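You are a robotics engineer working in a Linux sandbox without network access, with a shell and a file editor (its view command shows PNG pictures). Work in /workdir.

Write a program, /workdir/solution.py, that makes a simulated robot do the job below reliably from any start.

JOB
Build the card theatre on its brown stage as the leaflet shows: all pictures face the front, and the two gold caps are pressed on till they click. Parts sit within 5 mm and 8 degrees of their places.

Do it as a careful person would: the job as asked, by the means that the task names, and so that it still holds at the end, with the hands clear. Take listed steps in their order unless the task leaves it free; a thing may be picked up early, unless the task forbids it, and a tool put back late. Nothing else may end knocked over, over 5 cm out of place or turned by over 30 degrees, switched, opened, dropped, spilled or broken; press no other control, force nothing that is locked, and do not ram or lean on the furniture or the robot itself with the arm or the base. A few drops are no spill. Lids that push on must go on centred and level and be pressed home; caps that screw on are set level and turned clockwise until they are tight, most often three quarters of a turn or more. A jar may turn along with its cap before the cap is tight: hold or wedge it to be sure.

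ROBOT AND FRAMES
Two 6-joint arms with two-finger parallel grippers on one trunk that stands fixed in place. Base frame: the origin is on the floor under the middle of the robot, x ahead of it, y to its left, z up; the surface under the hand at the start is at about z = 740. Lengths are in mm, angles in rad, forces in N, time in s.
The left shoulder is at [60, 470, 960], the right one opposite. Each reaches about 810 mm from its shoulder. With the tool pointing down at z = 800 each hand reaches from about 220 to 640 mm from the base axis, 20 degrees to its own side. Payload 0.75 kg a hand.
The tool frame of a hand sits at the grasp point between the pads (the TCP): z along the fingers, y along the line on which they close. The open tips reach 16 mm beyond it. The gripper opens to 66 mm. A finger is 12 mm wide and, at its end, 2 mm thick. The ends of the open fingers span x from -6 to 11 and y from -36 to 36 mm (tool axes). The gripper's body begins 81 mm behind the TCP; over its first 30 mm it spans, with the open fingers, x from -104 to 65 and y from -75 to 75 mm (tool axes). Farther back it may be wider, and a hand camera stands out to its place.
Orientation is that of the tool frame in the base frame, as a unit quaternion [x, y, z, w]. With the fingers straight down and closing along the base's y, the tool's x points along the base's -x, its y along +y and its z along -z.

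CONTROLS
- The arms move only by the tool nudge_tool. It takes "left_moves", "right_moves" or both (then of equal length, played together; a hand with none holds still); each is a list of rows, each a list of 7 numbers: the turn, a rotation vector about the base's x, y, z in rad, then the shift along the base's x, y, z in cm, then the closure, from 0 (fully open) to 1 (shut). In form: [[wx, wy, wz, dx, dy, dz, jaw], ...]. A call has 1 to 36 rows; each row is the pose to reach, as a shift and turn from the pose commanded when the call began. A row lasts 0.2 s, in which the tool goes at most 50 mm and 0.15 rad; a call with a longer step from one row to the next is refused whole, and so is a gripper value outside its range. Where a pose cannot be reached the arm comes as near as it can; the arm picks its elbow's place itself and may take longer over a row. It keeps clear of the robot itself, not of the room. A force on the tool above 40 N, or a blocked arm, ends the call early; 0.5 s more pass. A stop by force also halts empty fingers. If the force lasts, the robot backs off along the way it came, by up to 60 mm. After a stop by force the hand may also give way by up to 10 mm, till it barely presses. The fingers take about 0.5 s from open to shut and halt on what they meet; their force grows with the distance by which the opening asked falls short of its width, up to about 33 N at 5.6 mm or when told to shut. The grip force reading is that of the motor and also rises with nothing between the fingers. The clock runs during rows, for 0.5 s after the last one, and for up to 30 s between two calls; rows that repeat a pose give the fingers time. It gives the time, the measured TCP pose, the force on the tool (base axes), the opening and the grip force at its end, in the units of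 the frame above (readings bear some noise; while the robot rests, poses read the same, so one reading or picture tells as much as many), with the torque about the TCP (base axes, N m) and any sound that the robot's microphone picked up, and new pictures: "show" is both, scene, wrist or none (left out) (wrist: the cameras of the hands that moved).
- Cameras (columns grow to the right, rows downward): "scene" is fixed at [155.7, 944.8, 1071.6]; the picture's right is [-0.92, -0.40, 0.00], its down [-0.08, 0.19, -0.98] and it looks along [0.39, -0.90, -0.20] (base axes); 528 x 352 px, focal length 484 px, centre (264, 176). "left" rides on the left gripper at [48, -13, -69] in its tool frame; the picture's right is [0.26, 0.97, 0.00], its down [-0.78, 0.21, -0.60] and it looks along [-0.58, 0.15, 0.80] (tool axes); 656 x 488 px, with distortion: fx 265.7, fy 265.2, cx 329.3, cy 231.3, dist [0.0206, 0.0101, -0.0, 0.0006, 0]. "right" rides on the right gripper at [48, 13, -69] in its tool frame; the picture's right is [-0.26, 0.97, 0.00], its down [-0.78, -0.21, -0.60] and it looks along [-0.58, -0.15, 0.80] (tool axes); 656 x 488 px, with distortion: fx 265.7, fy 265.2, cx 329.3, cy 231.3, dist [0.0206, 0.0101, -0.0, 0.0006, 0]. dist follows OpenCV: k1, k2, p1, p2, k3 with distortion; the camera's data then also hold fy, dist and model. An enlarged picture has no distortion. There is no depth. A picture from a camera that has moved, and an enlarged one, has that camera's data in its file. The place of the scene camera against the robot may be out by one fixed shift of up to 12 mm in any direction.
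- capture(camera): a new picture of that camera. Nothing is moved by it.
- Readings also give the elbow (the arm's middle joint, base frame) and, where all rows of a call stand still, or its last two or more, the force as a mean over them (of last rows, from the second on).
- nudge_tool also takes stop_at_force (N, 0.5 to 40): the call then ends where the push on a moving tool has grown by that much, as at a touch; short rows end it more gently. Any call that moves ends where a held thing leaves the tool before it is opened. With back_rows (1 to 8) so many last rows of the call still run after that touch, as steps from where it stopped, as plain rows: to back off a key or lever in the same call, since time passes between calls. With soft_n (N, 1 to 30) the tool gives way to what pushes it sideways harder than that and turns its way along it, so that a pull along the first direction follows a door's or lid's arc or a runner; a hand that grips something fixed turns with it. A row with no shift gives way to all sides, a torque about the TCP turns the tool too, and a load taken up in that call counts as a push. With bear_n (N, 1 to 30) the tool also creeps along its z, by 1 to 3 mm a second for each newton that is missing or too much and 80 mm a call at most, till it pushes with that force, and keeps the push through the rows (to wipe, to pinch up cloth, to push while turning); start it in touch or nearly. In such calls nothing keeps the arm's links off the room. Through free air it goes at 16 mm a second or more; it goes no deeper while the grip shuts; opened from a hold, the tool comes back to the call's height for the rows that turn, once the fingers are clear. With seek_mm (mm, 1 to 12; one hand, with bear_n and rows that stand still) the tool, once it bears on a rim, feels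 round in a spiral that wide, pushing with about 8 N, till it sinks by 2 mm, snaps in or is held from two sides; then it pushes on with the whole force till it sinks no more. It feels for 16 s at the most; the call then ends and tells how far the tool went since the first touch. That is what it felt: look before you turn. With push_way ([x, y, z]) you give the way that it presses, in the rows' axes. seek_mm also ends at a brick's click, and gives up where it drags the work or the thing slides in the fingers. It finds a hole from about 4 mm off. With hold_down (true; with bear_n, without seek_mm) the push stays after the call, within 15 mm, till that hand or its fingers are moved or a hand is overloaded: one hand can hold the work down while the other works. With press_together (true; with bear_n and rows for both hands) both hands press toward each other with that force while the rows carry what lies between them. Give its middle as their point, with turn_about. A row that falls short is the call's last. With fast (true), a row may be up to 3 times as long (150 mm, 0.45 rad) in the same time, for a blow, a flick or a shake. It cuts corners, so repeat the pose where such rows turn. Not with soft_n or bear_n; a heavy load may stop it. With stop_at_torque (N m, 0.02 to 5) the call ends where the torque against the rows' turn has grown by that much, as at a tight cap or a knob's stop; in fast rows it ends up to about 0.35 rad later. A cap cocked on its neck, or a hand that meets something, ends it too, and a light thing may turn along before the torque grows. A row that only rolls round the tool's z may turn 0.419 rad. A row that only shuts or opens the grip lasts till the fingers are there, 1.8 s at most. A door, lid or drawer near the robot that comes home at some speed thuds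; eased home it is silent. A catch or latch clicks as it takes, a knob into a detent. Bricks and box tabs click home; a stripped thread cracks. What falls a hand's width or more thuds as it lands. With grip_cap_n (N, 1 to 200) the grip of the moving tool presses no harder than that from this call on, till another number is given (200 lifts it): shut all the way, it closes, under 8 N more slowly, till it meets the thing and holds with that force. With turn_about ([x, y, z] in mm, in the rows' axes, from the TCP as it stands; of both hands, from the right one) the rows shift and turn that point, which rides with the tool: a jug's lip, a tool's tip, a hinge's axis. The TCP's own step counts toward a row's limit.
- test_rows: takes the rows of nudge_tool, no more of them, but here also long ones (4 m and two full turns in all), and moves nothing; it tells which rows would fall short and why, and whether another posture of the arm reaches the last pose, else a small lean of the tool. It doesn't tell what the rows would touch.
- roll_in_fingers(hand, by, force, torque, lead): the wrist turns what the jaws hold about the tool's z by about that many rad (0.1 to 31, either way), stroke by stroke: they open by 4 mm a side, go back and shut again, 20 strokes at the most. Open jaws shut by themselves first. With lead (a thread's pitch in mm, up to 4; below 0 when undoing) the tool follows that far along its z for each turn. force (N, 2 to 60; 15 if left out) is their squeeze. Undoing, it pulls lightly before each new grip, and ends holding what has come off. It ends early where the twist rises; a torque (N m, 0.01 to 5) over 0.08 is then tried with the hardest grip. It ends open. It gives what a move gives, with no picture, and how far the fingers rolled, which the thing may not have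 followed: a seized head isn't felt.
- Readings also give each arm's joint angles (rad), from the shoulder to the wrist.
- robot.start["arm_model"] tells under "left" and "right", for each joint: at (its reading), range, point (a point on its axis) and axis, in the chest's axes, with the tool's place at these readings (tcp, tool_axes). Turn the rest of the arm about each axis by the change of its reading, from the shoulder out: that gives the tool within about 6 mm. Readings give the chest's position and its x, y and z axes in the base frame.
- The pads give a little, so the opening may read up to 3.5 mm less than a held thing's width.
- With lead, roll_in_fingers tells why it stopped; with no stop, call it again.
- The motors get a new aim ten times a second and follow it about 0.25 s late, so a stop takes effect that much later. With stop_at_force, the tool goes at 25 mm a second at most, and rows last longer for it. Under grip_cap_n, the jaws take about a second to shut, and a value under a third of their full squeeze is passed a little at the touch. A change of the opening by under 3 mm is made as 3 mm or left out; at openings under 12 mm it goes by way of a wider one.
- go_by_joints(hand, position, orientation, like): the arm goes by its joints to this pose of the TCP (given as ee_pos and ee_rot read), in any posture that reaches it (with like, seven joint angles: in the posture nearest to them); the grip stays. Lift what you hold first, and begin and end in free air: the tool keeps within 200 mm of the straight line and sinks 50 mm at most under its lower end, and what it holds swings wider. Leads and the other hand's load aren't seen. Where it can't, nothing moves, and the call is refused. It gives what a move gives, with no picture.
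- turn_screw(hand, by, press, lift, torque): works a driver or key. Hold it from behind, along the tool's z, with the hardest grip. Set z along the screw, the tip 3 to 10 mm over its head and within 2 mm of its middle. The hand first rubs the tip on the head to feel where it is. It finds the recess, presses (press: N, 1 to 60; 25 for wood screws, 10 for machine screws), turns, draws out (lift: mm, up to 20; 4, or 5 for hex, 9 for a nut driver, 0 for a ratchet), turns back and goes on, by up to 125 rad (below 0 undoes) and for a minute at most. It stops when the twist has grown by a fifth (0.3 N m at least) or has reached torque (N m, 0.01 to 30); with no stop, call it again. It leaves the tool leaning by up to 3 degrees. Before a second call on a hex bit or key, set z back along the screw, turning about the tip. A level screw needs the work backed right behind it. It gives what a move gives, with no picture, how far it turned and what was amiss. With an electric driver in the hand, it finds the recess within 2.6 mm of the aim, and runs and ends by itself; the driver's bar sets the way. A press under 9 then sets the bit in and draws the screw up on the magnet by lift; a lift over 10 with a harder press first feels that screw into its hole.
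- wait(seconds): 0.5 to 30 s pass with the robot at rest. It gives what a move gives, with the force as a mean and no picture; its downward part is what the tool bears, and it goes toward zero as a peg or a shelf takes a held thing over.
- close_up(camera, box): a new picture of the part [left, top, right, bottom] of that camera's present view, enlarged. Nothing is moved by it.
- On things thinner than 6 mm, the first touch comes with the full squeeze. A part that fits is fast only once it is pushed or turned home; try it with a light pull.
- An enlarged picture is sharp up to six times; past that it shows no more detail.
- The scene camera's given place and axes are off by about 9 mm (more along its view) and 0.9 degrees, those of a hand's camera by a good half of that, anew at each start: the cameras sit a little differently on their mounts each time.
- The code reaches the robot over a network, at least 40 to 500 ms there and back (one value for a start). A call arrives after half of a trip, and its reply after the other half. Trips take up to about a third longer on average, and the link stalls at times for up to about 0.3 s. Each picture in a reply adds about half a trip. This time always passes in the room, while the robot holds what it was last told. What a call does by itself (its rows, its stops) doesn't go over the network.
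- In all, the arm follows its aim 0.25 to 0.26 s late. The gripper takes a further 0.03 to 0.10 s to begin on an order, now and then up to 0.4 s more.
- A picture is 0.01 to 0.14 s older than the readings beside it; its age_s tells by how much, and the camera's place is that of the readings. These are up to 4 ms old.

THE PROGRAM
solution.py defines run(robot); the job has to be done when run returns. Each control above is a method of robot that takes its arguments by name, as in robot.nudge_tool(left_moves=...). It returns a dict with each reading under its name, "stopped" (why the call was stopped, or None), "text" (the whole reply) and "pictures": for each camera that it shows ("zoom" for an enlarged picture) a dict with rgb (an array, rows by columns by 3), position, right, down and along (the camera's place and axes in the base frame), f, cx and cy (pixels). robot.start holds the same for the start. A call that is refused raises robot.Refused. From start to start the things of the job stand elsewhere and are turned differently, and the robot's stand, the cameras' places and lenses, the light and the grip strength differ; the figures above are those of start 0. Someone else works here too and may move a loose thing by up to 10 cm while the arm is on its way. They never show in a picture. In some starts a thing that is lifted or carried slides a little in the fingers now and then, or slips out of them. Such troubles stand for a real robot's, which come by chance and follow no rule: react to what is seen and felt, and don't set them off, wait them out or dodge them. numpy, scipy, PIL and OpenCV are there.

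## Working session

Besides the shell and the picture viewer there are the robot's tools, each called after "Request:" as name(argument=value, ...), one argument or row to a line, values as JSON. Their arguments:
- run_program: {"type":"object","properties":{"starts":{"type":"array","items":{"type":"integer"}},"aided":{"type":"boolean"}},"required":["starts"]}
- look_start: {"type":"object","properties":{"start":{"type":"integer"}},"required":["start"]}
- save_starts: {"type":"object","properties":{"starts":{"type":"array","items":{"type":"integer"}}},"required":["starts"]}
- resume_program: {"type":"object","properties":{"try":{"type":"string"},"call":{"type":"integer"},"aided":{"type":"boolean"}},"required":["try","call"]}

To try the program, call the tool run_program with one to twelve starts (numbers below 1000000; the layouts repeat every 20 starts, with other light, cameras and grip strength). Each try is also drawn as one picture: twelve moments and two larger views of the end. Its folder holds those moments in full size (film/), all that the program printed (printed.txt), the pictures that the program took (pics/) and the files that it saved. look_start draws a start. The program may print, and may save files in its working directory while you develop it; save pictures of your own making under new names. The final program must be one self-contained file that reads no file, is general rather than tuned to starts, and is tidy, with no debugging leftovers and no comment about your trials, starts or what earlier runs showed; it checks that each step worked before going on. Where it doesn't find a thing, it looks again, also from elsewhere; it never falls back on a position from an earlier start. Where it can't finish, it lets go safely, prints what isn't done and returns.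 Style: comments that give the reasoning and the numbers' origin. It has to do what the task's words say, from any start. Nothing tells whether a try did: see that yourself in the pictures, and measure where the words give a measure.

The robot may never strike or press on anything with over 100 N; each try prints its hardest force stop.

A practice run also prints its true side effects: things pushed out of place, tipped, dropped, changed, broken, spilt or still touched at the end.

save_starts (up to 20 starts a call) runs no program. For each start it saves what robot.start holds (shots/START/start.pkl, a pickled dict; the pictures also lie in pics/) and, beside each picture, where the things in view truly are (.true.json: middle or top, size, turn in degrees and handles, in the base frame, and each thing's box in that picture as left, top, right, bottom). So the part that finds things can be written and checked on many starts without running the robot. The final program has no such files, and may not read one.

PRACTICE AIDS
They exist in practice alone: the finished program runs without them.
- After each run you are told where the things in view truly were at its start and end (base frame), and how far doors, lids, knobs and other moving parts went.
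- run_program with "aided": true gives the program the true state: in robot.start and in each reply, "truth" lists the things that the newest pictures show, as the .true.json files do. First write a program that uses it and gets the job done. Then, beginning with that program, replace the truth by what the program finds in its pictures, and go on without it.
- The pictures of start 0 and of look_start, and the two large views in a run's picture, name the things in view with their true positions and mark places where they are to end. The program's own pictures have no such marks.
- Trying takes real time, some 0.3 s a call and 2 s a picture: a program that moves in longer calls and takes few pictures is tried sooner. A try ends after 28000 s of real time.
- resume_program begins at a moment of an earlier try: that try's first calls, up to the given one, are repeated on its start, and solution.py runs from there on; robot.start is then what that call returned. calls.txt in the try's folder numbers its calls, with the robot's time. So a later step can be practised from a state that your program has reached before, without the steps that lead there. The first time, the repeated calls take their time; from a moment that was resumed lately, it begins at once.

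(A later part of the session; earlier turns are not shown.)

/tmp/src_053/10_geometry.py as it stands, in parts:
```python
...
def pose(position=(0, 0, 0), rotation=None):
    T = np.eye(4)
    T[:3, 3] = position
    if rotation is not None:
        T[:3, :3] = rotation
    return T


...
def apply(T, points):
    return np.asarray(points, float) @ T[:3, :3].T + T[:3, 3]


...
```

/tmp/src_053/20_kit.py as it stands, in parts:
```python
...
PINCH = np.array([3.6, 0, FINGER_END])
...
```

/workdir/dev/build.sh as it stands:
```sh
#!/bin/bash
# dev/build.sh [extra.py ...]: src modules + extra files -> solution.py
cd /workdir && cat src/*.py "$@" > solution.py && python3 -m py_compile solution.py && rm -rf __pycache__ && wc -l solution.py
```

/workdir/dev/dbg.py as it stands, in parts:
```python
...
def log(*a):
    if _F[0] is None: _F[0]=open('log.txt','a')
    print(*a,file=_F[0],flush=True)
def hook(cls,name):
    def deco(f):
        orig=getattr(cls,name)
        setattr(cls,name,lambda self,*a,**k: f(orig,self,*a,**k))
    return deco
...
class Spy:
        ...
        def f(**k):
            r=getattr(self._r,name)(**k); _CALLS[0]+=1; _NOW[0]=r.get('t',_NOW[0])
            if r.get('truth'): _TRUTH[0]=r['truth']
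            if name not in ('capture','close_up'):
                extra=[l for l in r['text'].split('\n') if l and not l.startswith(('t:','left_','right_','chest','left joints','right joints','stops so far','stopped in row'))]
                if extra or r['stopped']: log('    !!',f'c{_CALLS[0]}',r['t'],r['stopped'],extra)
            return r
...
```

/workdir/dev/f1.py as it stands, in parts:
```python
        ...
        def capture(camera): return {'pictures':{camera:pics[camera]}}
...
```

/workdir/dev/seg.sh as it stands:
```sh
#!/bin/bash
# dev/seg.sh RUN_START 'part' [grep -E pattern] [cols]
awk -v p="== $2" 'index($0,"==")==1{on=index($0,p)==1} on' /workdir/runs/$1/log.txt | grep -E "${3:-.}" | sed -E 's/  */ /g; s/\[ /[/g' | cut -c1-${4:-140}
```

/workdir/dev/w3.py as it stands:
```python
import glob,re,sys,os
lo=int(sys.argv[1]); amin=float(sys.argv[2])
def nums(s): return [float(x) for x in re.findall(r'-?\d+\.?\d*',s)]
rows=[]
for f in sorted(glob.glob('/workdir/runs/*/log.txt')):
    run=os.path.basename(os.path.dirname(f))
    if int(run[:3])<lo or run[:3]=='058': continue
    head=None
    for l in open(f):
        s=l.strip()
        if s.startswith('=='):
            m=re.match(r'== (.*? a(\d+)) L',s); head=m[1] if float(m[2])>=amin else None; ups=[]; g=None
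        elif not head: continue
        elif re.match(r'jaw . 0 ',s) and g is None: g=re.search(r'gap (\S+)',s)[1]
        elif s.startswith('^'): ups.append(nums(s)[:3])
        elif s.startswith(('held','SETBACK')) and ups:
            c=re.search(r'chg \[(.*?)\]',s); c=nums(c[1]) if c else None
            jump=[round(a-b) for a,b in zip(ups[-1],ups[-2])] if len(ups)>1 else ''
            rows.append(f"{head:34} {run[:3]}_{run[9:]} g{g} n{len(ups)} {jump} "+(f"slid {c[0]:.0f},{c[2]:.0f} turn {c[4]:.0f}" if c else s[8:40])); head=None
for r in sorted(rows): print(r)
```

```bash
cd /workdir && cat src/25_parts.py
```

```text
# ----------------------------------------------------------------------------------------------
# The parts. A card's frame has the origin in the middle of its lower edge and the kit's axes when
# the card stands upright with its picture to the front. Outlines are (to the right, up) in mm.
# ----------------------------------------------------------------------------------------------

def oval(u, v, half_width, half_height=None, corners=16, phase=0.0):
    a = 2 * np.pi * (np.arange(corners) + phase) / corners
    return np.c_[u + half_width * np.cos(a), v + (half_height or half_width) * np.sin(a)]


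def mirrored(*right_half, u=0.0):
    """The outline whose right half is given from the bottom up."""
    half = np.array(right_half, float)
    return np.r_[half, (half * [-1, 1])[half[:, 0] > 0][::-1]] + [u, 0]


def notch(u, top, depth, mouth=4):
    """A V-mouthed notch in a top edge, from right to left."""
    side = [(4.6, top), (1.3, top - mouth), (1.3, top - depth)]
    return [(u + du, v) for du, v in side] + [(u - du, v) for du, v in side[::-1]]


def heel(u):
    """The chamfered lower right corner of a card."""
    return [(u - 2, 0), (u, 3)]


class Part:
    """pose: where it was last seen, in the kit's frame; goal: its place; entry: how far it sinks in there.

    ends: the two ends of the edge that it rests on; play: how far off they may be, across and along that edge,
    when it is lowered (about half of what its place's bevels take in); sway: how far that place has shifted
    toward the back because the walls lean.
    """
    pose, built, sway, free_lean, bevel, slotted = None, False, 0.0, np.pi / 2, 1.5, False
    leeway = (3.5, 3.5, 2.5)
    # Up to this lean a card goes all the way into its slot.
    UPRIGHT = 3 * DEG

    def __init__(self, name, goal, entry, ends):
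        self.name, self.goal, self.on_stage, self.entry = name, goal, goal, entry
        self.ends = np.array([ends, np.multiply(ends, [1, -1, 1])], float)
        self.seat = self.ends.mean(0)

    def above_goal(self, height, lean=0.0):
        """Its pose with the seat that high above the mouth of its place, leaning toward its picture's side."""
        return shifted(self.goal, (self.sway, 0, self.entry + height)) @ turn_about(self.seat, -lean * EY)

    def sinks(self, lean):
        """How deep it is lowered before it is let go. Below its bevel, a slot is 0.6 mm wider than a card."""
        return min(self.entry - 1.5, self.bevel + 0.6 / max(lean, 1e-3))

    def between_fingers(self, T):
        """The pose in the tool frame that shut fingers give it, if they found it at T."""
        return shifted(T, -apply(T, self.middle)[1] * EY)

    def off_mouth(self, T):
        """For both ends at the pose T: how far across, along and above the mouth of its place they are."""
        return apply(inv(self.above_goal(0)) @ T, self.ends) - self.ends

    def in_place(self, T):
        """The job allows 5 mm and 8 degrees; the rest is a margin for the error of a fit."""
        off = apply(T, self.middle) - apply(self.goal, self.middle)
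        return (np.abs(off) < self.leeway).all() and np.linalg.norm(step_between(self.goal, T)[3:]) < 7 * DEG


class Card(Part):
    """A 2 mm card, given as coloured polygons (counter-clockwise) that are painted in their order."""
    PIXELS_PER_MM = 4
    thickness, opening, most_lean, play, slotted = 2.0, 15.0, 40 * DEG, (0.9, 1.5), True

    def __init__(self, name, goal, entry, shapes, ends=None):
        shapes = [(colour, np.asarray(outline, float)) for colour, outline in shapes]
        corners = np.concatenate([outline for _, outline in shapes])
        self.low, self.high = corners.min(0) - 30, corners.max(0) + 30
        self.middle = np.array([0, 0, corners[:, 1].max() / 2])
        self.foot = np.abs(corners[corners[:, 1] < 8, 0]).max()
        super().__init__(name, goal, entry, ends or (0, self.foot - 2, 0))
        layers = np.zeros(self._cell(self.high)[::-1] + 1, np.uint8)
        for i, (_, outline) in enumerate(shapes):
            cv2.fillPoly(layers, [self._cell(outline).astype(np.int32)], i + 1)
        self.field = (ndimage.distance_transform_edt(layers == 0) - ndimage.distance_transform_edt(layers))
        self.field /= self.PIXELS_PER_MM
        colours = np.array([[np.nan] * 3] + [colour for colour, _ in shapes])
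        lines = []
        for colour, outline in shapes:
            outline = np.c_[-np.ones(len(outline)), -outline[:, 0], outline[:, 1]]
            for a, b in zip(outline, np.roll(outline, -1, 0)):
                lines.append(Edges.line(a, b, unit(np.cross(b - a, EX)), colour, spacing=1.2, trim=0.4))
        edges = Edges(lines)
        inner, edges.outer = (colours[self._look_up(layers, edges.point + s * edges.inward)] for s in (0.55, -0.55))
        self.front = edges.pick((inner == edges.inner).all(1) & (inner != edges.outer).any(1))
        self.rim = self.front.pick(np.isnan(self.front.outer[:, 0]))
        self.points = self.rim.point[np.unique(self.rim.point // 6, axis=0, return_index=True)[1]] * [0, 1, 1]
        self.radius = np.linalg.norm(self.points - self.middle, axis=1).max()

    def _cell(self, flat):
        return np.round((np.clip(flat, self.low, self.high) - self.low) * self.PIXELS_PER_MM).astype(int)

    def _look_up(self, table, points):
        cell = self._cell(points[..., 1:] * [-1, 1])
        return table[cell[..., 1], cell[..., 0]]

    def outside(self, points):
        """How far outside the outline points lie, seen from the front; below 0 inside."""
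        flat = points[..., 1:] * [-1, 1]
        return self._look_up(self.field, points) + np.linalg.norm(flat - np.clip(flat, self.low, self.high), axis=-1)

    def distance(self, points):
        return np.hypot(np.maximum(self.outside(points), 0), np.maximum(np.abs(points[..., 0]) - 1, 0))

    def between_fingers(self, T):
        sine = np.cross(T[:3, 0], EY) * np.sign(T[1, 0])
        return super().between_fingers(turn_about(PINCH, unit(sine) * np.arcsin(np.linalg.norm(sine))) @ T)

    def hides(self, eye, points):
        hidden = np.zeros(len(points), bool)
        for x in (-2, 0, 2):
            share = (x - points[:, 0]) / (eye[0] - points[:, 0] + 1e-9)
            hidden |= (share > 0) & (share < 1) & (self.outside(points + share[:, None] * (eye - points)) < 1.5)
        return hidden

    def edges(self, eye):
        edges = self.front.pick(unit(eye - self.front.point)[:, 0] < -0.04)
        # The cut edge is pale. Where it shows beside a pale picture, the outline is that of the card's back.
        merged = np.isnan(edges.outer[:, 0]) & (edges.inner[:, 1] > 200) & (edges.inner[:, 0] > edges.inner[:, 2])
        edges.point[merged & (((eye - edges.point) * edges.inward).sum(1) < 0), 0] = 1
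        return edges

    def grips(self, sign):
        """Tool poses in the card's frame that pinch it flat, with the camera on the lower side, and their costs."""
        depths = np.arange(-150.0, 150)
        # The part of the fingers that presses, with a margin for missing the aim.
        pad = np.array([(x, 0, z) for x in (-7, -4, 0, 4, 7) for z in (2, -1, -4, -7, -10)])
        for tilt in np.arange(0, 81, 8) * DEG:
            R = rot(-sign * tilt * EX) @ rot_z(-sign * 90 * DEG) @ FINGERS_DOWN
            for aside in np.arange(-120, 121, 3 if self.radius < 60 else 6):
                line = self.middle + aside * R[:, 0] + depths[:, None] * R[:, 2]
                inside = np.flatnonzero(self.outside(line) < 0)
                for pinch in line[inside[0] + np.array([7, 11, 16, 23])] if len(inside) else ():
                    bare = (self.outside(pinch + pad @ R.T) > 0).mean()
                    # Far from the middle, friction in a slot would turn the card in the fingers.
                    if bare < 0.4:
                        yield pose(pinch - R @ PINCH, R), 3 * bare + 0.5 * (pinch[1] / 50) ** 2


class Wall(Card):
    """A card that carries the roof. Walls and roof may sway until they are straightened at the end."""
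    leeway = (10, 3.5, 2.5)
    # How far its slot lets its notches sway to either side.
    SWAY = 6.5


class RoofCard(Card):
    play, bevel, slotted, leeway = (1.5, 1.5), 4.0, False, Wall.leeway


class Rail(RoofCard):
    most_lean = Part.UPRIGHT


class Bunting(RoofCard):
    """It hangs by its ears, so it rights itself."""
    most_lean = 22 * DEG


class Cap(Part):
    """A domed cap; its frame has the origin in the middle of its open end."""
    # Its colour at the outline, where the gold mirrors the surroundings.
    GOLD = (150, 115, 50)
    # Radius and height along its side.
    PROFILE = np.array([(9, 0), (9, 4), (9, 8), (9, 11), (7.6, 14.5), (5, 17), (0, 18)], float)
    middle, radius, foot, thickness = np.array([0, 0, 9.0]), 13.0, 4.0, 18.0
    opening, most_lean, play = 36.0, 0.0, (0.6, 0.6)
    points = np.r_[np.c_[oval(0, 0, 9), np.zeros(16)], [(0, 0, 18)]]

    def distance(self, points):
        return np.hypot(np.maximum(np.hypot(points[..., 0], points[..., 1]) - 9, 0),
                        np.maximum(np.abs(points[..., 2] - 9) - 9, 0))

    def hides(self, eye, points):
        way = unit(eye - points)
        along = np.maximum(((self.middle - points) * way).sum(1), 0)
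        return np.linalg.norm(points + along[:, None] * way - self.middle, axis=1) < self.radius

    def edges(self, eye):
        """Its outline as seen from the eye: the convex hull of rings round it."""
        rings = np.concatenate([np.c_[oval(0, 0, r, corners=48), np.full(48, z)] for r, z in self.PROFILE])
        sight = unit(self.middle - eye)
        across = np.linalg.svd(sight[None])[2][1:]
        flat = (rings - eye) @ across.T / ((rings - eye) @ sight)[:, None]
        hull = rings[cv2.convexHull(1000 * flat.astype(np.float32), returnPoints=False).ravel()]
        lines = []
        for a, b in zip(hull, np.roll(hull, -1, 0)):
            inward = np.cross(b - a, unit(a - eye))
            if np.linalg.norm(inward) > 0.3:
                lines.append(Edges.line(a, b, unit(inward) * np.sign(inward @ (self.middle - a)), self.GOLD,
                                        spacing=1.0, trim=0))
        return Edges(lines)

    def grips(self, sign):
        for turn in np.arange(-45, 91, 15) * DEG:
            for tilt in np.arange(0, 49, 4) * DEG:
                R = rot_z(-sign * turn) @ rot_y(-tilt) @ FINGERS_DOWN
                yield pose(9 * EZ - R @ (PINCH - 4 * EZ), R), 0.3 * abs(turn - 15 * DEG)


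SLOT_DEPTH, NOTCH_DEPTH, EAR_NOTCH, WALL_HEIGHT, RAIL_HEIGHT, EAR_HEIGHT = 14.0, 9.0, 7.0, 135.0, 27.0, 24.0
# From the roof's middle to the walls and to the rails.
WALL_X, RAIL_Y = 63.0, 78.0


def waves(colour, count, top):
    middles = 20 * np.arange(count)[::-1] - 10 * (count - 1)
    crest = ((10, -5.6), (8, -2.7), (3.1, -0.5), (-3.1, -0.5), (-8, -2.7))
    outline = mirrored(*heel(10 * count), *[(u + du, top + dv) for u in middles for du, dv in crest if u + du >= 0])
    foam = mirrored((0, -5.4), (4, -5.8), (7.9, -7.8), (7, -5.6), (4, -3.8), (0, -3.2))
    return [(colour, outline)] + [((225, 235, 230), foam + (u, top)) for u in middles]


def duck():
    outline = [(-10, 3), (-8, 0), *heel(10), (10, 29.3), (15.8, 34.6), (15.8, 41), (13.2, 43.8), (15.7, 44.7),
               (19.1, 49), (19.1, 54.5), (15.7, 59), (10.6, 60.6), (5.6, 59), (2.4, 54.5), (2.4, 48.3), (0, 48.7),
               (-10, 46.8), (-13.6, 43.7), (-22, 50), (-16, 38), (-16, 34.6), (-10, 29.3)]
    return [((240, 185, 30), outline), ((245, 120, 35), [(19.1, 48.5), (26.5, 49.8), (19.1, 54)]),
            ((205, 140, 20), oval(-2, 38, 9, 5))]


def frog():
    green = (70, 135, 50)
    return ([(green, mirrored(*heel(8), (8, 28.4), (14.2, 34.5), (14.2, 42), (9, 47.5), (0, 50.2))),
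             ((175, 200, 120), oval(0, 34, 7, 5))]
            + [(colour, oval(u, 50.2, r, corners=n, phase=0.5)) for u in (-7, 7)
               for colour, r, n in ((green, 5, 8), ((215, 215, 200), 3.6, 16), ((35, 32, 25), 1.8, 12))])


def boat():
    return [((210, 208, 192), mirrored(*heel(14), (14, 49.5), (0, 74))),
            ((190, 50, 40), mirrored((14, 36), (24, 49.5)))]


def reeds():
    stalks = ((-11, 68.7), (0, 60.7), (11, 53))
    outline = [(-17, 3), (-15, 0), *heel(17), (17, 50), (15, 59), (11, 63.5), (7, 59), (5.5, 50), (4, 67), (0, 71.3),
               (-4, 67), (-5.5, 53), (-7, 75), (-11, 79.3), (-15, 75), (-17, 52)]
    return ([((75, 140, 55), outline)] + [((50, 80, 35), mirrored((0.7, 14), (0.7, v), u=u)) for u, v in stalks]
            + [((125, 80, 45), oval(u, v, 3, 8)) for u, v in stalks])


def tree(crown, dots):
    return ([((135, 85, 48), mirrored(*heel(11), (11, 60))), (crown, oval(0, 74, 22, corners=12, phase=0.5)),
             (crown, mirrored((0, 51), (6, 51.8), (11, 53.8), (11, 60)))]
            + [(dots, oval(u, v, 2.9)) for u, v in oval(0, 74, 13, corners=6, phase=0.287)])


def backdrop():
    top = [(100, WALL_HEIGHT)] + notch(RAIL_Y, WALL_HEIGHT, NOTCH_DEPTH)
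    return [((185, 220, 238), mirrored((100, 40), *top)),
            ((120, 185, 70), [(-100, 40), (100, 40), (100, 55), (80, 59.6), (60, 61), (40, 59.6), (22, 56), (11, 52),
                              (0, 58.7), (-25, 66.8), (-50, 69.4), (-75, 66.8), (-100, 58.7)]),
            ((60, 135, 190), mirrored(*heel(80), (80, 15.3), (100, 15.3), (100, 40)))]


def arch():
    return ([((225, 55, 45), mirrored((0, 100), (40, 100), (65, 70), (65, 3), (67, 0), *heel(95), (95, 15.3),
                                      (100, 15.3), (100, WALL_HEIGHT), *notch(RAIL_Y, WALL_HEIGHT, NOTCH_DEPTH))),
             ((250, 200, 70), mirrored((100, 108), (100, 111)))]
            + [((250, 200, 70), oval(u, 120, 3)) for u in range(-60, 61, 15)])


def rail():
    under = [(u, -v) for u, v in notch(WALL_X, 0, NOTCH_DEPTH, 5)[::-1]]
    return [((125, 82, 48), mirrored(*under, (78, 0), (78, RAIL_HEIGHT), *notch(21, RAIL_HEIGHT, EAR_NOTCH)))]


def bunting(colour, flags):
    return ([(colour, mirrored(*heel(75), (75, EAR_HEIGHT), (90, EAR_HEIGHT), (90, 38)))]
            + [(flags, mirrored((0, 4), (7, 22), u=u)) for u in range(-63, 64, 18)])


def leaflet():
    """The parts in the order of the leaflet's steps, with their places."""
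    floor = STAGE_TOP - SLOT_DEPTH
    rails = floor + WALL_HEIGHT - 2 * NOTCH_DEPTH

    def slotted(name, row, y, shapes, kind=Card):
        return kind(name, pose((STAGE_ROWS[row], y, floor)), SLOT_DEPTH, shapes)

    def hung(name, row, shapes):
        goal = pose((STAGE_ROWS[row], 0, rails + RAIL_HEIGHT - EAR_NOTCH - EAR_HEIGHT))
        return Bunting(name, goal, EAR_NOTCH, shapes, (0, RAIL_Y, EAR_HEIGHT))

    def roof(name, s):
        goal = pose((STAGE_ROWS[3], s * RAIL_Y, rails), rot_z(s * 90 * DEG))
        return Rail(name, goal, 2 * NOTCH_DEPTH, rail(), (0, WALL_X, 0))

    def cap(name, s):
        return Cap(name, pose((PEG[0], s * PEG[1], APRON_TOP)), PEG[2] - APRON_TOP, (0, 0, 0))

    return [cap("right cap", -1), cap("left cap", 1),
            slotted("blue waves", 1, 0, waves((50, 110, 190), 5, 30)),
            slotted("teal waves", 4, 0, waves((50, 160, 140), 4, 38)),
            slotted("boat", 5, -8, boat()), slotted("frog", 2, -30, frog()), slotted("duck", 2, 22, duck()),
            slotted("left reeds", 3, 58, reeds()), slotted("right reeds", 3, -58, reeds()),
            slotted("autumn tree", 5, -58, tree((245, 125, 40), (220, 55, 45))),
            slotted("blossom tree", 5, 50, tree((245, 160, 185), (250, 250, 245))),
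            slotted("backdrop", 6, 0, backdrop(), Wall), slotted("arch", 0, 0, arch(), Wall),
            roof("right rail", -1), roof("left rail", 1),
            hung("purple bunting", 4, bunting((140, 80, 155), (235, 170, 30))),
            hung("cream bunting", 2, bunting((235, 220, 165), (205, 50, 40)))]
```

```bash
cd /workdir && python3 dev/w3.py 59 0|grep -E 'arch|backdrop' | cut -c1-220; dev/seg.sh 059_start75 backdrop '==|stand|steer|jaw|SETB|\^|!!' 200 | head -24
```

```text
arch r t32 (-3,128) a11            059_71 g3.1 n2 [2, 1, 9] slid 0,0 turn 0
arch r t32 (-64,125) a24           059_102 g5.8 n4 [2, -1, 4] slid 0,-0 turn 1
arch r t32 (-64,125) a24           059_82 g5.5 n5 [3, 0, 12] slid -0,2 turn 5
arch r t48 (-88,122) a6            059_60 g2.1 n2 [3, 0, 11] slid -0,-1 turn 0
arch r t56 (-86,126) a16           059_63 g4.2 n3 [1, -1, 10] slid -1,0 turn -1
arch r t56 (-86,126) a16           059_83 g4.1 n3 [-2, 0, 4] the right arm was stopped c550 m
arch r t56 (-86,126) a18           059_64 g4.8 n2 [1, -1, 8] slid 0,-1 turn 1
arch r t64 (-90,125) a17           059_72 g4.4 n5 [1, 0, 9] slid -1,1 turn 2
backdrop l t48 (88,122) a17        059_102 g4.1 n2 [6, 0, 14] slid 0,2 turn 0
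backdrop l t48 (88,122) a17        059_82 g3.9 n10 [2, 1, 11] slid 8,10 turn 6
backdrop l t48 (88,122) a20        059_83 g4.6 n2 [4, 0, 11] slid -0,3 turn 2
backdrop l t48 (88,122) a7         059_75 g2.4 n3 [0, 0, 4] the left arm was stopped c489 mo
backdrop l t48 (88,122) a9         059_60 g2.5 n4 [1, 0, 6] slid 0,1 turn 1
backdrop l t56 (86,126) a17        059_64 g4.5 n1  slid 1,1 turn 4
backdrop l t56 (90,128) a21        059_72 g4.4 n11 [0, 2, 7] slid 2,5 turn 13
backdrop l t64 (86,123) a0         059_71 g1.6 n1  slid -0,1 turn 0
backdrop l t64 (90,125) a16        059_63 g3.8 n3 [2, 0, 8] slid 2,2 turn 2
== backdrop l t48 (88,122) a7 L7 c473 t682 real914
 stand backdrop #82 403 0.92 [-0.6 -1.1 0.2 -0.2 -2.1 0.2]
 jaw l 18.0 [0.1 0.2 -0.7 0. 0. -0. ] c478 t694 gap 17.5 F [-2.8, 0.1, 1.3]
 steer l True 0 [-0.3 -0.2 0.1 -0. -0. 0.1] s589 c479 t698 gap 17.5 F [-14.9, -2.6, 0.1]
 steer l False 4 [0.3 -0.3 1.3 -0. -0.4 -0.3] s587 c484 t704 gap 17.5 F [1.4, -0.5, -3.5]
 jaw l 0 [-0.1 -0. 0.5 0. -0.1 -0.1] c485 t705 gap 2.4 F [13.4, 1.5, -0.1]
 ^ [-0.8 86.2 133.7] g2.4 s592 [2 1 -6]
 ^ [-0.5 86.1 136.8] g2.4 s593 [-13 -2 -2]
 ^ [0. 85.8 141.3] g1.8 s594 [-13 -1 -1]
 !! c489 713.4 stopped in row 11 (left hand): the held thing left the tool; the commanded pose is now the measured one []
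SETBACK the left arm was stopped c489 move < go_straight < rise < take < fetch < build < persist < run < run < <module> < _run_c
 jaw l 15.0 [0.3 0.1 0. 0. -0.1 0.1] c492 t716 gap 15.0 F [3.2, 0.2, -0.6]
 jaw r 65.8 [0.3 0.2 0.3 0.1 -0.1 0. ] c496 t720 gap 65.8 F [1.6, 0.9, -0.3]
SETBACK the backdrop isn't to be seen c539 find < build < persist < run < run < <module> < _run_code < _run_module_as_main
 jaw l 15.0 [-0. -0.1 0. -0. -0. -0. ] c542 t776 gap 15.0 F [2.6, -0.7, -0.6]
 jaw r 65.8 [0.5 0.5 0.3 0.1 -0.2 0.1] c546 t780 gap 65.8 F [3.4, 3.1, 0.7]
SETBACK the backdrop isn't to be seen c589 find < build < persist < run < run < <module> < _run_code < _run_module_as_main
 jaw l 15.0 [0.1 -0.1 0. -0. -0. -0. ] c592 t833 gap 15.0 F [1.1, -1.3, 0.5]
 jaw r 65.8 [0.5 0.4 0.2 0.1 -0.2 0. ] c596 t836 gap 65.8 F [1.4, 1.0, -0.4]
SETBACK the backdrop isn't to be seen c639 find < build < persist < run < run < <module> < _run_code < _run_module_as_main
 jaw l 15.0 [-0.2 0.1 0.1 0. 0.1 0. ] c642 t888 gap 15.0 F [-2.2, 2.5, -1.6]
 jaw r 65.8 [0.1 0.1 -0. 0.1 -0. 0. ] c646 t892 gap 65.8 F [3.4, 2.4, 1.1]
SETBACK the backdrop isn't to be seen c689 find < build < persist < run < run < <module> < _run_code < _run_module_as_main
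 jaw l 15.0 [0.1 -0.1 0.1 -0.1 -0.1 -0. ] c692 t944 gap 15.0 F [2.7, -1.5, 0.7]
```

```bash
cd /workdir && cat dev/trace.py; cat dev/e21.py; cat dev/resume.txt; ls runs/059_start75 | head -40; sed -n 483,492p runs/059_start75/calls.txt | cut -c1-300
```

```text
_J=[None,None]
def truth_line(job,hold):
    r=job.robot._r.capture(camera=hold.hand.other.side); out=''
    T=job.calibration.kit_pose()@hold.part.goal
    for t in r.get('truth') or []:
        n=t.get('name','')
        if 'stage' in n or (hold.part.name.replace('left ','').replace('right ','') in n and abs(t['centre'][1]-T[1,3])<40): out+=f" | {n[:5]} {t['centre']} y{t['yaw']} t{t['tilt']}"
    return out.replace('.0','')
@hook(Job,'slide_in')
def _(o,self,hold):
    _J[:]=self,hold
    try: o(self,hold)
    finally: _J[0]=None
@hook(Arm,'follow')
def _(o,self,*a,**k):
    r=o(self,*a,**k)
    if any(f.name=='draw_out' for f in traceback.extract_stack()): log('       ^',apply(self.tool,PINCH)-self.load.pose[:3,3],f'g{self.gap} s{self.stretch(self.tool):.0f}',np.round(self.reply[self.side+'_wrist_force']).astype(int))
    return r
TRUTH=[False]
@hook(Arm,'send')
def _(o,self,*a,**k):
    r=o(self,*a,**k)
    if _J[0]:
        job,hold=_J
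        who=[f.name for f in traceback.extract_stack()[::-1] if f.name not in ('_','<lambda>','follow','move','send')][0]
        if who!='steer': log('       >',who[:6],hold.part.off_mouth(self.tool@self.grip).mean(0) if self.load else apply(self.tool,PINCH)-hold.part.above_goal(0)[:3,3],f'g{self.gap}',np.round(self.reply[self.side+'_wrist_force']).astype(int),truth_line(job,hold) if TRUTH[0] and not self.load and hold.wedged and who!='creep' else '')
    return r
import glob
@hook(Arm,'send')
def _(o,self,aims,**k):
    r=o(self,aims,**k)
    s=[np.linalg.norm(T[:3,3]-WRIST_TO_TCP*T[:3,2]-self.shoulder) for T in aims+[self.pose]]
    if max(s)>599: log(f'      far: aims {max(s[:-1],default=0):.1f} now {s[-1]:.1f} rows {len(aims)}')
    return r
def run(robot):
    spec=eval(open('/workdir/dev/resume.txt').read()); t=robot.start['t']
    for run_,name,n in spec:
        f=sorted(glob.glob(f'/workdir/runs/{run_}/ck_*{name}*'))[-1]; c=int(os.path.basename(f)[3:7])
        tt=[float(l.split()[1]) for l in open(f'/workdir/runs/{run_}/calls.txt') if l.split()[0]==str(c)][0]
        if abs(tt-t)<3: break
    job=restore(Spy(robot),f); todo=[p for p in job.parts if not p.built]
    go(job,todo[:n],n>len(todo))
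[('045_start12','backdrop',9),('045_start24','backdrop',2),('045_start42','blossom',3)]
calls.txt
ck_0036_right_cap.pkl
ck_0074_left_cap.pkl
ck_0104_blue_waves.pkl
ck_0143_teal_waves.pkl
ck_0184_boat.pkl
ck_0237_frog.pkl
ck_0277_duck.pkl
ck_0317_left_reeds.pkl
ck_0359_right_reeds.pkl
ck_0400_autumn_tree.pkl
ck_0437_blossom_tree.pkl
ck_0473_backdrop.pkl
film
film.png
log.txt
ov
pics
printed.txt
solution.py
483 702.7 s nudge_tool
484 703.8 s nudge_tool
485 704.9 s nudge_tool
486 707.4 s nudge_tool
487 708.8 s nudge_tool
488 709.9 s nudge_tool
489 713.4 s nudge_tool
490 714.5 s wait
491 715.4 s go_by_joints
492 716.5 s nudge_tool
```

```bash
cd /workdir && cat dev/dbg.py | cut -c1-260; cat dev/e20.py
```

```text
# ---- dev hooks
import pickle, time, os, traceback, sys
np.set_printoptions(precision=1,suppress=True,linewidth=200)
_LAST=[]; _N=[0]; _T0=time.time(); _CALLS=[0]; _F=[None]; _NOW=[0]; _TRUTH=[None]
def log(*a):
    if _F[0] is None: _F[0]=open('log.txt','a')
    print(*a,file=_F[0],flush=True)
def hook(cls,name):
    def deco(f):
        orig=getattr(cls,name)
        setattr(cls,name,lambda self,*a,**k: f(orig,self,*a,**k))
    return deco
@hook(Fit,'__init__')
def _(o,self,*a,**k): o(self,*a,**k); _LAST.append(self); del _LAST[:-20]
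def S6(s): return s*[1,1,1,1/DEG,1/DEG,1/DEG]
def overlay(fit,name):
    ims=[]
    for s,cam in fit.searches:
        view=s.view; sc=2
        im=cv2.resize(view.rgb[:,:,::-1].astype(np.uint8),None,fx=sc,fy=sc,interpolation=cv2.INTER_CUBIC)
        at=view.project(apply(inv(cam)@fit.pose,s.edges.point))
        for p,h in zip(at,s.hit): cv2.circle(im,tuple((((np.clip(p,-99,2000)+.5)*sc-.5)*16).astype(int)),24,(255,255,0) if h else (255,0,255),-1,cv2.LINE_AA,4)
        ims.append(cv2.resize(im,(984,732),interpolation=cv2.INTER_AREA))
    if ims:
        os.makedirs('ov',exist_ok=True); _N[0]+=1; cv2.imwrite(f'ov/{_N[0]:03d}_{name.replace(" ","_")}.jpg',np.hstack(ims)); return f'#{_N[0]}'
@hook(Scene,'locate')
def _(o,self,hand,view,start=None):
    before=hand.tool; del _LAST[:]; ok=o(self,hand,view,start)
    if not _LAST: log('      loc',hand.side[0],'none'); return ok
    f=max(_LAST,key=lambda f:f.found*f.share)
    log('      loc',hand.side[0],'OK' if ok else 'FAIL',f'f{view.f[0]:.0f} n{len(_LAST)} {f.found} {f.share:.2f}',S6(step_between(before,hand.tool)),'' if ok and f.share>.7 or f.expected<60 else overlay(f,'loc'))
    return ok
_EV=[0]
@hook(Scene,'best_fit')
def _(o,self,*a):
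    f=o(self,*a); f.ev=0; _LAST.append(f); return f
@hook(Scene,'search_rack')
def _(o,self,card,rack,view):
    del _LAST[:]; o(self,card,rack,view)
    if _LAST and (card.pose is not None or _LAST[-1].share>.55): f=_LAST[-1]; log('      rack',card.name,'FOUND' if card.pose is not None else 'no',f'{f.ev:.2f} {f.found} {f.share:.2f}',f.pose[:3,3],rotvec(f.pose[:3,:3])/DEG)
def rd(h): r=h.reply; return f"c{_CALLS[0]} t{r['t']:.0f} gap {h.gap} F {r[h.side+'_wrist_force']}"
def fs(f): return f"{f.found} {f.share:.2f}"
@hook(Scene,'fit_held')
def _(o,self,hand,views):
    T=hand.tool@hand.grip; f=o(self,hand,views); pinch=hand.tool@pose(PINCH); part=hand.load
    rel=inv(pinch)@f.pose@inv(T)@pinch
    log('   held',overlay(f,part.name),fs(f),'chg',S6(step_between(np.eye(4),rel)),'off',part.off_mouth(f.pose).ravel(),'rot',S6(step_between(part.goal,f.pose))[3:],rd(hand)); return f
@hook(Scene,'fit_standing')
def _(o,self,card,T,views):
    f=o(self,card,T,views); log('   stand',card.name,overlay(f,'stand'),fs(f),S6(step_between(T,f.pose))); return f
@hook(Scene,'fit_cap')
def _(o,self,T,views,*a):
    f=o(self,T,views,*a)
    if f.share>.5 or a: log('   cap',overlay(f,'cap'),fs(f),T[:3,3],S6(step_between(T,f.pose))[:3])
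    return f
@hook(Scene,'fit_built')
def _(o,self,part,views):
    f=o(self,part,views); log('  BUILT',part.name,overlay(f,'end'),fs(f),S6(step_between(part.goal,f.pose)),f'c{_CALLS[0]}'); return f
@hook(Hand,'steer')
def _(o,self,T,near,tries=8):
    c=_CALLS[0]; ok=o(self,T,near,tries)
    log('     steer',self.side[0],ok,_CALLS[0]-c,self.load.off_mouth(self.tool@self.grip).ravel() if self.load else '',S6(step_between(T,self.tool)),f's{self.stretch(self.tool):.0f}',rd(self)); return ok
@hook(Hand,'open_to')
def _(o,self,gap,*a,**k):
    T=self.tool; r=o(self,gap,*a,**k); log('     jaw',self.side[0],gap,S6(step_between(T,self.tool)),rd(self)); return r
@hook(Scene,'track_stage')
def _(o,self,view):
    o(self,view); log('      stage',[(f.found,round(f.share,2)) for f in _LAST[-2:]],np.round(S6(step_between(np.eye(4),_LAST[-1].pose))[[0,1,5]],2).tolist())
def desc(h): return f"{h.hand.side[0]} t{np.degrees(np.arccos(-h.grip[2,2])):.0f} ({h.pinch[1]:.0f},{h.pinch[2]:.0f}) a{h.askew/DEG:.0f} L{h.lean/DEG:.0f}"
_plan0=plan
def plan(sc,part,*a,**k):
    hs=_plan0(sc,part,*a,**k); log('==',part.name,' > '.join(map(desc,hs)),f'c{_CALLS[0]} t{_NOW[0]:.0f} real{time.time()-_T0:.0f}'); return hs
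@hook(Setback,'__init__')
def _(o,self,*a): o(self,*a); log('SETBACK',*a,f'c{_CALLS[0]}',' < '.join(f.name for f in traceback.extract_stack()[::-1] if f.name not in ('_','<lambda>'))[:90])
class Spy:
    def __init__(self,robot): self._r=robot; self.start=robot.start; self.Refused=robot.Refused
    def __getattr__(self,name):
        def f(**k):
            r=getattr(self._r,name)(**k); _CALLS[0]+=1; _NOW[0]=r.get('t',_NOW[0])
            if r.get('truth'): _TRUTH[0]=r['truth']
            if name not in ('capture','close_up'):
                extra=[l for l in r['text'].split('\n') if l and not l.startswith(('t:','left_','right_','chest','left joints','right joints','stops so far','stopped in row'))]
                if extra or r['stopped']: log('    !!',f'c{_CALLS[0]}',r['t'],r['stopped'],extra)
            return r
        return f
def checkpoint(job,name):
    r=job.robot; job.robot=None
    for h in job.hands: h.robot=None
    def ser(x):
        return {k:v for k,v in x.__dict__.items() if k not in ('robot','other','calibration','load','view','hands','parts','reply')}
    pickle.dump(dict(call=_CALLS[0],cal=job.calibration.__dict__,hands=[ser(h) for h in job.hands],loads=[h.load and h.load.name for h in job.hands],
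        views=[{k:v for k,v in h.view.__dict__.items() if k not in ('hand','rgb','blind')} for h in job.hands],job={k:v for k,v in ser(job).items() if isinstance(v,(bool,int,float,np.ndarray))},
        parts=[(p.pose,p.built,p.sway) for p in job.parts]),open(f'ck_{_CALLS[0]:04d}_{name.replace(" ","_")}.pkl','wb'))
    job.robot=r
    for h in job.hands: h.robot=r
def restore(robot,path):
    d=pickle.load(open(path,'rb')); now=robot.start
    class R0: start=pickle.load(open('/workdir/shots/0/start.pkl','rb'))
    job=Job(R0); job.robot=robot; job.__dict__.update(d['job']); job.calibration.__dict__.update(d['cal']); _CALLS[0]=d['call']
    for p,x in zip(job.parts,d['parts']): p.pose,p.built,p.sway=x
    for p in job.parts: p.goal=job.stage@p.on_stage
    for h,x,v,l in zip(job.hands,d['hands'],d['views'],d['loads']):
        h.__dict__.update(x); h.robot=robot; h.view=View.__new__(View); h.view.__dict__.update(v); h.load=next((p for p in job.parts if p.name==l),None)
    if now is not None: job.hands[0].rest_a_moment()
    return job
def snap(job,hand,part,tag):
    v=job.picture(hand.other,np.r_[apply(part.goal,part.points),apply(part.above_goal(5,.4),part.points)])
    os.makedirs('ov',exist_ok=True); _N[0]+=1
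    cv2.imwrite(f'ov/{_N[0]:03d}_{tag}.jpg',cv2.resize(v.rgb[::-1,::-1,::-1].astype(np.uint8),(984,732))); log('   snap',_N[0],tag)
def go(job,parts,roof=True):
    try:
        for part in parts:
            if part.built: continue
            checkpoint(job,part.name)
            job.persist(job.build,part)
        if roof:
            checkpoint(job,'roof')
            job.persist(job.straighten_roof)
        for h in job.hands: job.stand_aside(h)
        log('DONE')
    except Exception: log(traceback.format_exc()[-700:])
_run0=run
@hook(Job,'persist')
def _(o,self,step,*a):
    if a and isinstance(a[0],Part): checkpoint(self,a[0].name)
    elif step.__name__=='straighten_roof': checkpoint(self,'roof')
    o(self,step,*a)
    if step.__name__=='straighten_roof': log('DONE')
def run(robot):
    try: _run0(Spy(robot))
    except Exception: log(traceback.format_exc()[-700:])
```

View /workdir/runs/059_start75/film.png

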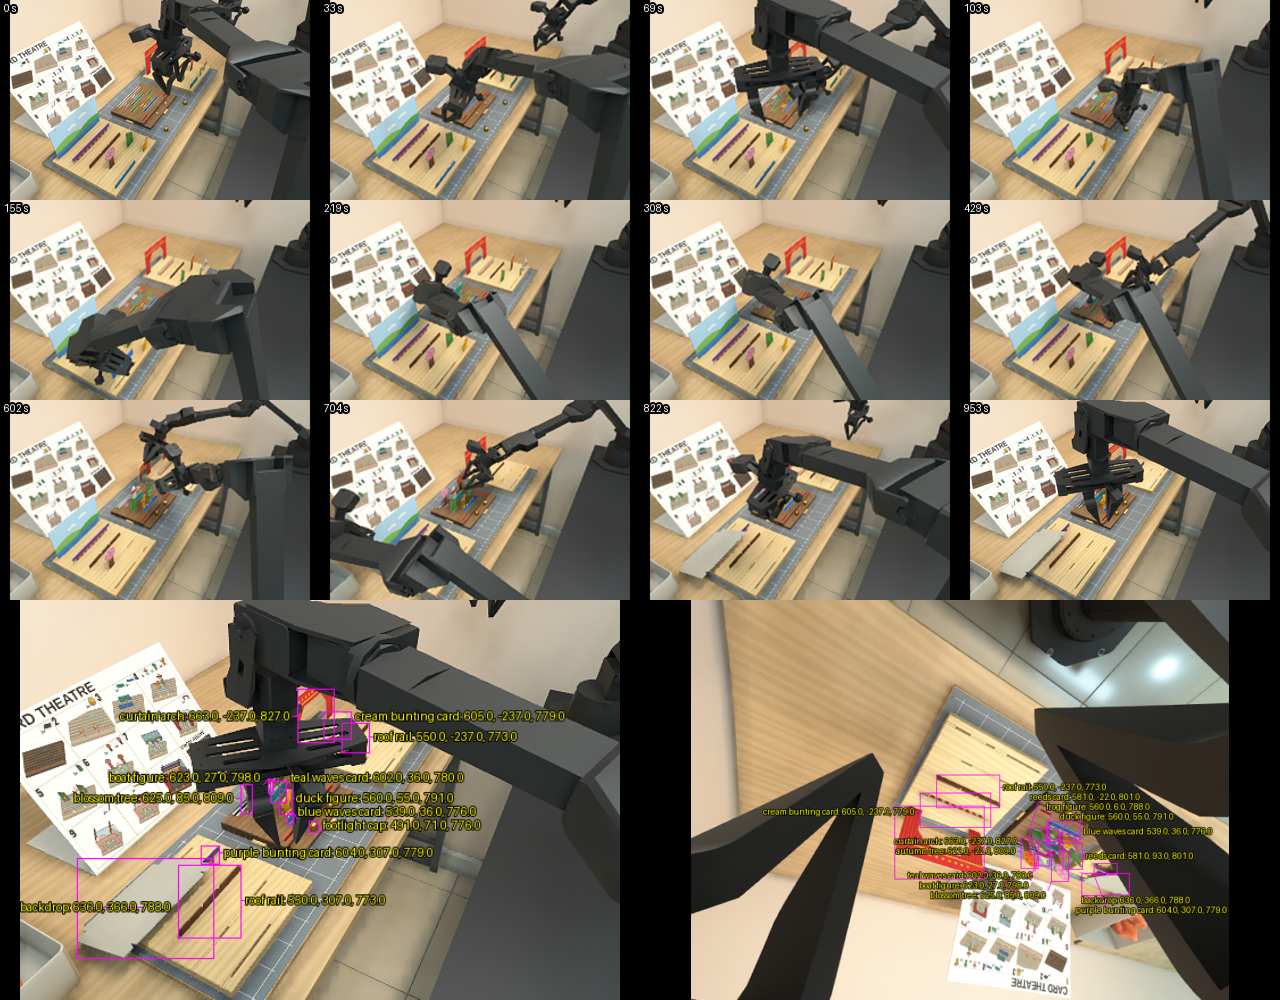

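```bash
cd /workdir && cat > dev/t2.py <<'EOF'
# truth during draw_out / rise
def tl(hand):
    r=hand.robot._r.capture(camera=hand.side); out=''
    for t in r.get('truth') or []:
        if hand.load and hand.load.name.split()[-1] in t.get('name',''): out+=f" | {t['centre']} y{t['yaw']} t{t['tilt']}"
    os.makedirs('ov',exist_ok=True); _N[0]+=1
    cv2.imwrite(f'ov/{_N[0]:03d}_own.jpg',r['pictures'][hand.side]['rgb'][:,:,::-1])
    return out.replace('.0','')+f' #{_N[0]}'
@hook(Hand,'move')
def _(o,self,poses,**k):
    names=[f.name for f in traceback.extract_stack()]
    if 'take' in names and ('draw_out' in names or 'rise' in names):
        if 'rise' in names:
            for T in poses:
                o(self,[T],**k); log('       R',apply(self.tool,PINCH)-self.load.pose[:3,3],f'g{self.gap}',tl(self))
        else:
            o(self,poses,**k); log('       D',tl(self))
    else: o(self,poses,**k)
@hook(Job,'grasp')
def _(o,self,hand,part):
    o(self,hand,part); log('       G',apply(hand.tool,PINCH)-part.pose[:3,3],tl(hand))
EOF
echo "[('059_start75','backdrop',1),('059_start83','arch',1)]" > dev/resume.txt; dev/build.sh dev/dbg.py dev/trace.py dev/t2.py dev/e21.py; ls runs/059_start83 | grep ck_ | tail -2
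```

```text
2304 solution.py
ck_0485_backdrop.pkl
ck_0534_arch.pkl
```

Request:
resume_program(
  try="059_start75",
  call=473,
  aided=true,
)

```text
start 75: the program ran to its end; ended at 952 s after 233 calls; force stops 0; side effects: none; picture: runs/060_start75/film.png
truly, at the start (base frame, mm): blue waves card middle [440.0, 352.0, 775.0], turned -90.0 degrees; teal waves card middle [440.0, -177.0, 779.0], turned -90.0 degrees; duck figure middle [440.0, 240.0, 790.0], turned -90.0 degrees; frog figure middle [440.0, -257.0, 787.0], turned -90.0 degrees; boat figure middle [440.0, -317.0, 797.0], turned -90.0 degrees; reeds card middle [495.0, 247.0, 800.0], turned -90.0 degrees; reeds card middle [495.0, -177.0, 800.0], turned -90.0 degrees; blossom tree middle [493.0, 347.0, 808.0], turned -90.0 degrees; autumn tree middle [494.0, -277.0, 808.0], turned -90.0 degrees; backdrop middle [658.0, 307.0, 827.0], turned -90.0 degrees; curtain arch middle [663.0, -237.0, 827.0], turned -90.0 degrees; roof rail middle [550.0, 307.0, 773.0], turned -90.0 degrees; roof rail middle [550.0, -237.0, 773.0], turned -90.0 degrees; purple bunting card middle [605.0, 307.0, 779.0], turned -90.0 degrees; cream bunting card middle [605.0, -237.0, 779.0], turned -90.0 degrees; footlight cap middle [425.0, 119.0, 765.0], turned -90.0 degrees
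truly, at the end (base frame, mm): blue waves card middle [539.0, 36.0, 776.0], turned -90.0 degrees; teal waves card middle [602.0, 36.0, 780.0], turned -90.0 degrees; duck figure middle [560.0, 55.0, 791.0], turned -90.0 degrees; frog figure middle [560.0, 6.0, 788.0], turned -90.0 degrees; boat figure middle [623.0, 27.0, 798.0], turned -90.0 degrees; reeds card middle [581.0, 93.0, 801.0], turned -90.0 degrees; reeds card middle [581.0, -22.0, 801.0], turned -90.0 degrees; blossom tree middle [625.0, 85.0, 809.0], turned -90.0 degrees; autumn tree middle [622.0, -22.0, 809.0], turned -90.0 degrees; backdrop middle [633.0, 364.0, 790.0], turned -92.0 degrees; curtain arch middle [663.0, -237.0, 827.0], turned -90.0 degrees; roof rail middle [550.0, 307.0, 773.0], turned -90.0 degrees; roof rail middle [550.0, -237.0, 773.0], turned -90.0 degrees; purple bunting card middle [604.0, 307.0, 779.0], turned -90.0 degrees; cream bunting card middle [605.0, -237.0, 779.0], turned -90.0 degrees; footlight cap middle [491.0, 71.0, 776.0], turned -91.0 degrees
Trying again: the left arm was stopped
Trying again: the backdrop isn't to be seen
Trying again: the backdrop isn't to be seen
Trying again: the backdrop isn't to be seen
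```

```bash
cd /workdir && dev/seg.sh 060_start75 backdrop '==|stand|steer|jaw|SETB|\^|!!| [RDG] ' 200 | head -34
```

```text
== backdrop l t48 (88,122) a7 L7 c474 t684 real770
 stand backdrop #2 396 0.91 [-0.6 -1.2 0. -0.2 -2.1 0.3]
 jaw l 18.0 [0.1 0.8 -1.2 0.1 0.1 0.3] c479 t696 gap 17.5 F [2.5, -0.1, 2.2]
 steer l True 0 [-0.3 -0.9 0.4 -0. 0. 0.2] s589 c480 t700 gap 17.5 F [-14.9, -1.5, -0.4]
 steer l True 4 [-0.3 -0.3 -0.4 -0.1 0.2 -0.4] s587 c485 t707 gap 17.5 F [-15.0, -2.8, 0.9]
 jaw l 0 [-0.1 0.1 0. -0. -0.1 -0.1] c486 t708 gap 2.4 F [3.2, -0.2, 1.9]
 G [-3.2 87.3 122.1] | [657, 307, 827] y-90 t2 #3
 ^ [-1.1 85.8 130.6] g2.4 s592 [4 0 -4]
 D | [659, 306, 835] y-90 t1 #4
 ^ [-0.3 85.6 136.7] g2.1 s594 [-18 -2 -2]
 D | [659, 307, 840] y-89 t1 #5
 R [-1.3 84.8 139.7] g1.8 | [667, 306, 844] y-86 t3 #6
 R [-1.3 85.6 150.8] g1.8 | [668, 308, 854] y-86 t5 #7
 R [-3.1 85.3 152.7] g1.8 | [666, 307, 856] y-86 t4 #8
 R [-4.1 85.3 156.8] g1.8 | [666, 307, 860] y-86 t5 #9
 R [-3.7 85.4 164.3] g1.8 | [666, 307, 868] y-86 t5 #10
 R [-4.8 85.3 169.3] g1.8 | [665, 307, 874] y-86 t6 #11
 R [-6.1 84.9 175. ] g2.4 | [653, 361, 811] y-93 t37 #12
 !! c496 722.2 stopped in row 1 (left hand): the held thing left the tool; the commanded pose is now the measured one []
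SETBACK the left arm was stopped c496 move < go_straight < rise < take < fetch < build < persist < go < run < <module> < _run_co
 jaw l 15.0 [-0.3 -0. 0.1 -0. 0.1 -0.1] c499 t725 gap 15.0 F [-0.3, -0.5, -1.1]
 jaw r 65.8 [0.1 -0. 0.2 0. -0. -0. ] c503 t729 gap 65.8 F [0.4, 0.7, -0.3]
SETBACK the backdrop isn't to be seen c546 find < build < persist < go < run < <module> < _run_code < _run_module_as_main
 jaw l 15.0 [0.1 -0.1 0.1 -0.1 0. 0. ] c549 t785 gap 15.0 F [-0.5, -0.2, -1.7]
 jaw r 65.8 [0.1 0. -0. 0. -0. 0. ] c553 t789 gap 65.8 F [3.9, 1.0, -0.3]
SETBACK the backdrop isn't to be seen c596 find < build < persist < go < run < <module> < _run_code < _run_module_as_main
 jaw l 15.0 [0.1 -0.1 0.1 -0. -0. -0. ] c599 t842 gap 15.0 F [1.5, -1.7, -0.4]
 jaw r 65.8 [0. 0. 0.1 0. -0. 0. ] c603 t846 gap 65.8 F [2.4, 1.0, -0.7]
SETBACK the backdrop isn't to be seen c646 find < build < persist < go < run < <module> < _run_code < _run_module_as_main
 jaw l 15.0 [0. 0. 0. 0. 0. 0.] c649 t898 gap 15.0 F [1.6, -2.1, 0.1]
 jaw r 65.8 [-0.5 -0.4 -0.1 -0.1 0.2 -0. ] c653 t902 gap 65.8 F [0.7, -0.2, -1.3]
SETBACK the backdrop isn't to be seen c696 find < build < persist < go < run < <module> < _run_code < _run_module_as_main
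 ~~~~~~~~~~~^^^^^^^^^^^^^^^^
 ~~~~^^^^^^^^^^^^
```

Request:
resume_program(
  try="059_start83",
  call=534,
  aided=true,
)

```text
start 83: the program ran to its end; ended at 1276 s after 219 calls; force stops 0; side effects: none; picture: runs/061_start83/film.png
truly, at the start (base frame, mm): blue waves card middle [490.0, 352.0, 775.0], turned -90.0 degrees; teal waves card middle [490.0, -177.0, 779.0], turned -90.0 degrees; duck figure middle [490.0, 239.0, 790.0], turned -90.0 degrees; frog figure middle [490.0, -257.0, 787.0], turned -90.0 degrees; boat figure middle [490.0, -317.0, 797.0], turned -90.0 degrees; reeds card middle [545.0, 247.0, 800.0], turned -90.0 degrees; reeds card middle [545.0, -177.0, 800.0], turned -90.0 degrees; blossom tree middle [543.0, 347.0, 808.0], turned -90.0 degrees; autumn tree middle [543.0, -277.0, 808.0], turned -90.0 degrees; backdrop middle [708.0, 307.0, 827.0], turned -90.0 degrees; curtain arch middle [713.0, -237.0, 827.0], turned -90.0 degrees; roof rail middle [600.0, 307.0, 773.0], turned -90.0 degrees; roof rail middle [600.0, -237.0, 773.0], turned -90.0 degrees; purple bunting card middle [655.0, 307.0, 779.0], turned -90.0 degrees; cream bunting card middle [655.0, -237.0, 779.0], turned -90.0 degrees; footlight cap middle [475.0, 119.0, 765.0], turned -90.0 degrees
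truly, at the end (base frame, mm): blue waves card middle [589.0, 35.0, 776.0], turned -90.0 degrees; teal waves card middle [652.0, 36.0, 780.0], turned -90.0 degrees; duck figure middle [610.0, 55.0, 791.0], turned -90.0 degrees; frog figure middle [610.0, 6.0, 788.0], turned -90.0 degrees; boat figure middle [671.0, 28.0, 798.0], turned -90.0 degrees; reeds card middle [631.0, 93.0, 801.0], turned -90.0 degrees; reeds card middle [631.0, -22.0, 801.0], turned -90.0 degrees; blossom tree middle [671.0, 85.0, 809.0], turned -90.0 degrees; autumn tree middle [671.0, -23.0, 809.0], turned -90.0 degrees; backdrop middle [691.0, 36.0, 828.0], turned -90.0 degrees; curtain arch middle [693.0, -257.0, 786.0], turned -95.0 degrees; roof rail middle [600.0, 307.0, 773.0], turned -90.0 degrees; roof rail middle [600.0, -237.0, 773.0], turned -90.0 degrees; purple bunting card middle [655.0, 307.0, 779.0], turned -90.0 degrees; cream bunting card middle [655.0, -237.0, 779.0], turned -90.0 degrees; footlight cap middle [541.0, 70.0, 776.0], turned -90.0 degrees
Trying again: the right arm was stopped
Trying again: the arch isn't to be seen
Trying again: the arch isn't to be seen
Trying again: the arch isn't to be seen
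```

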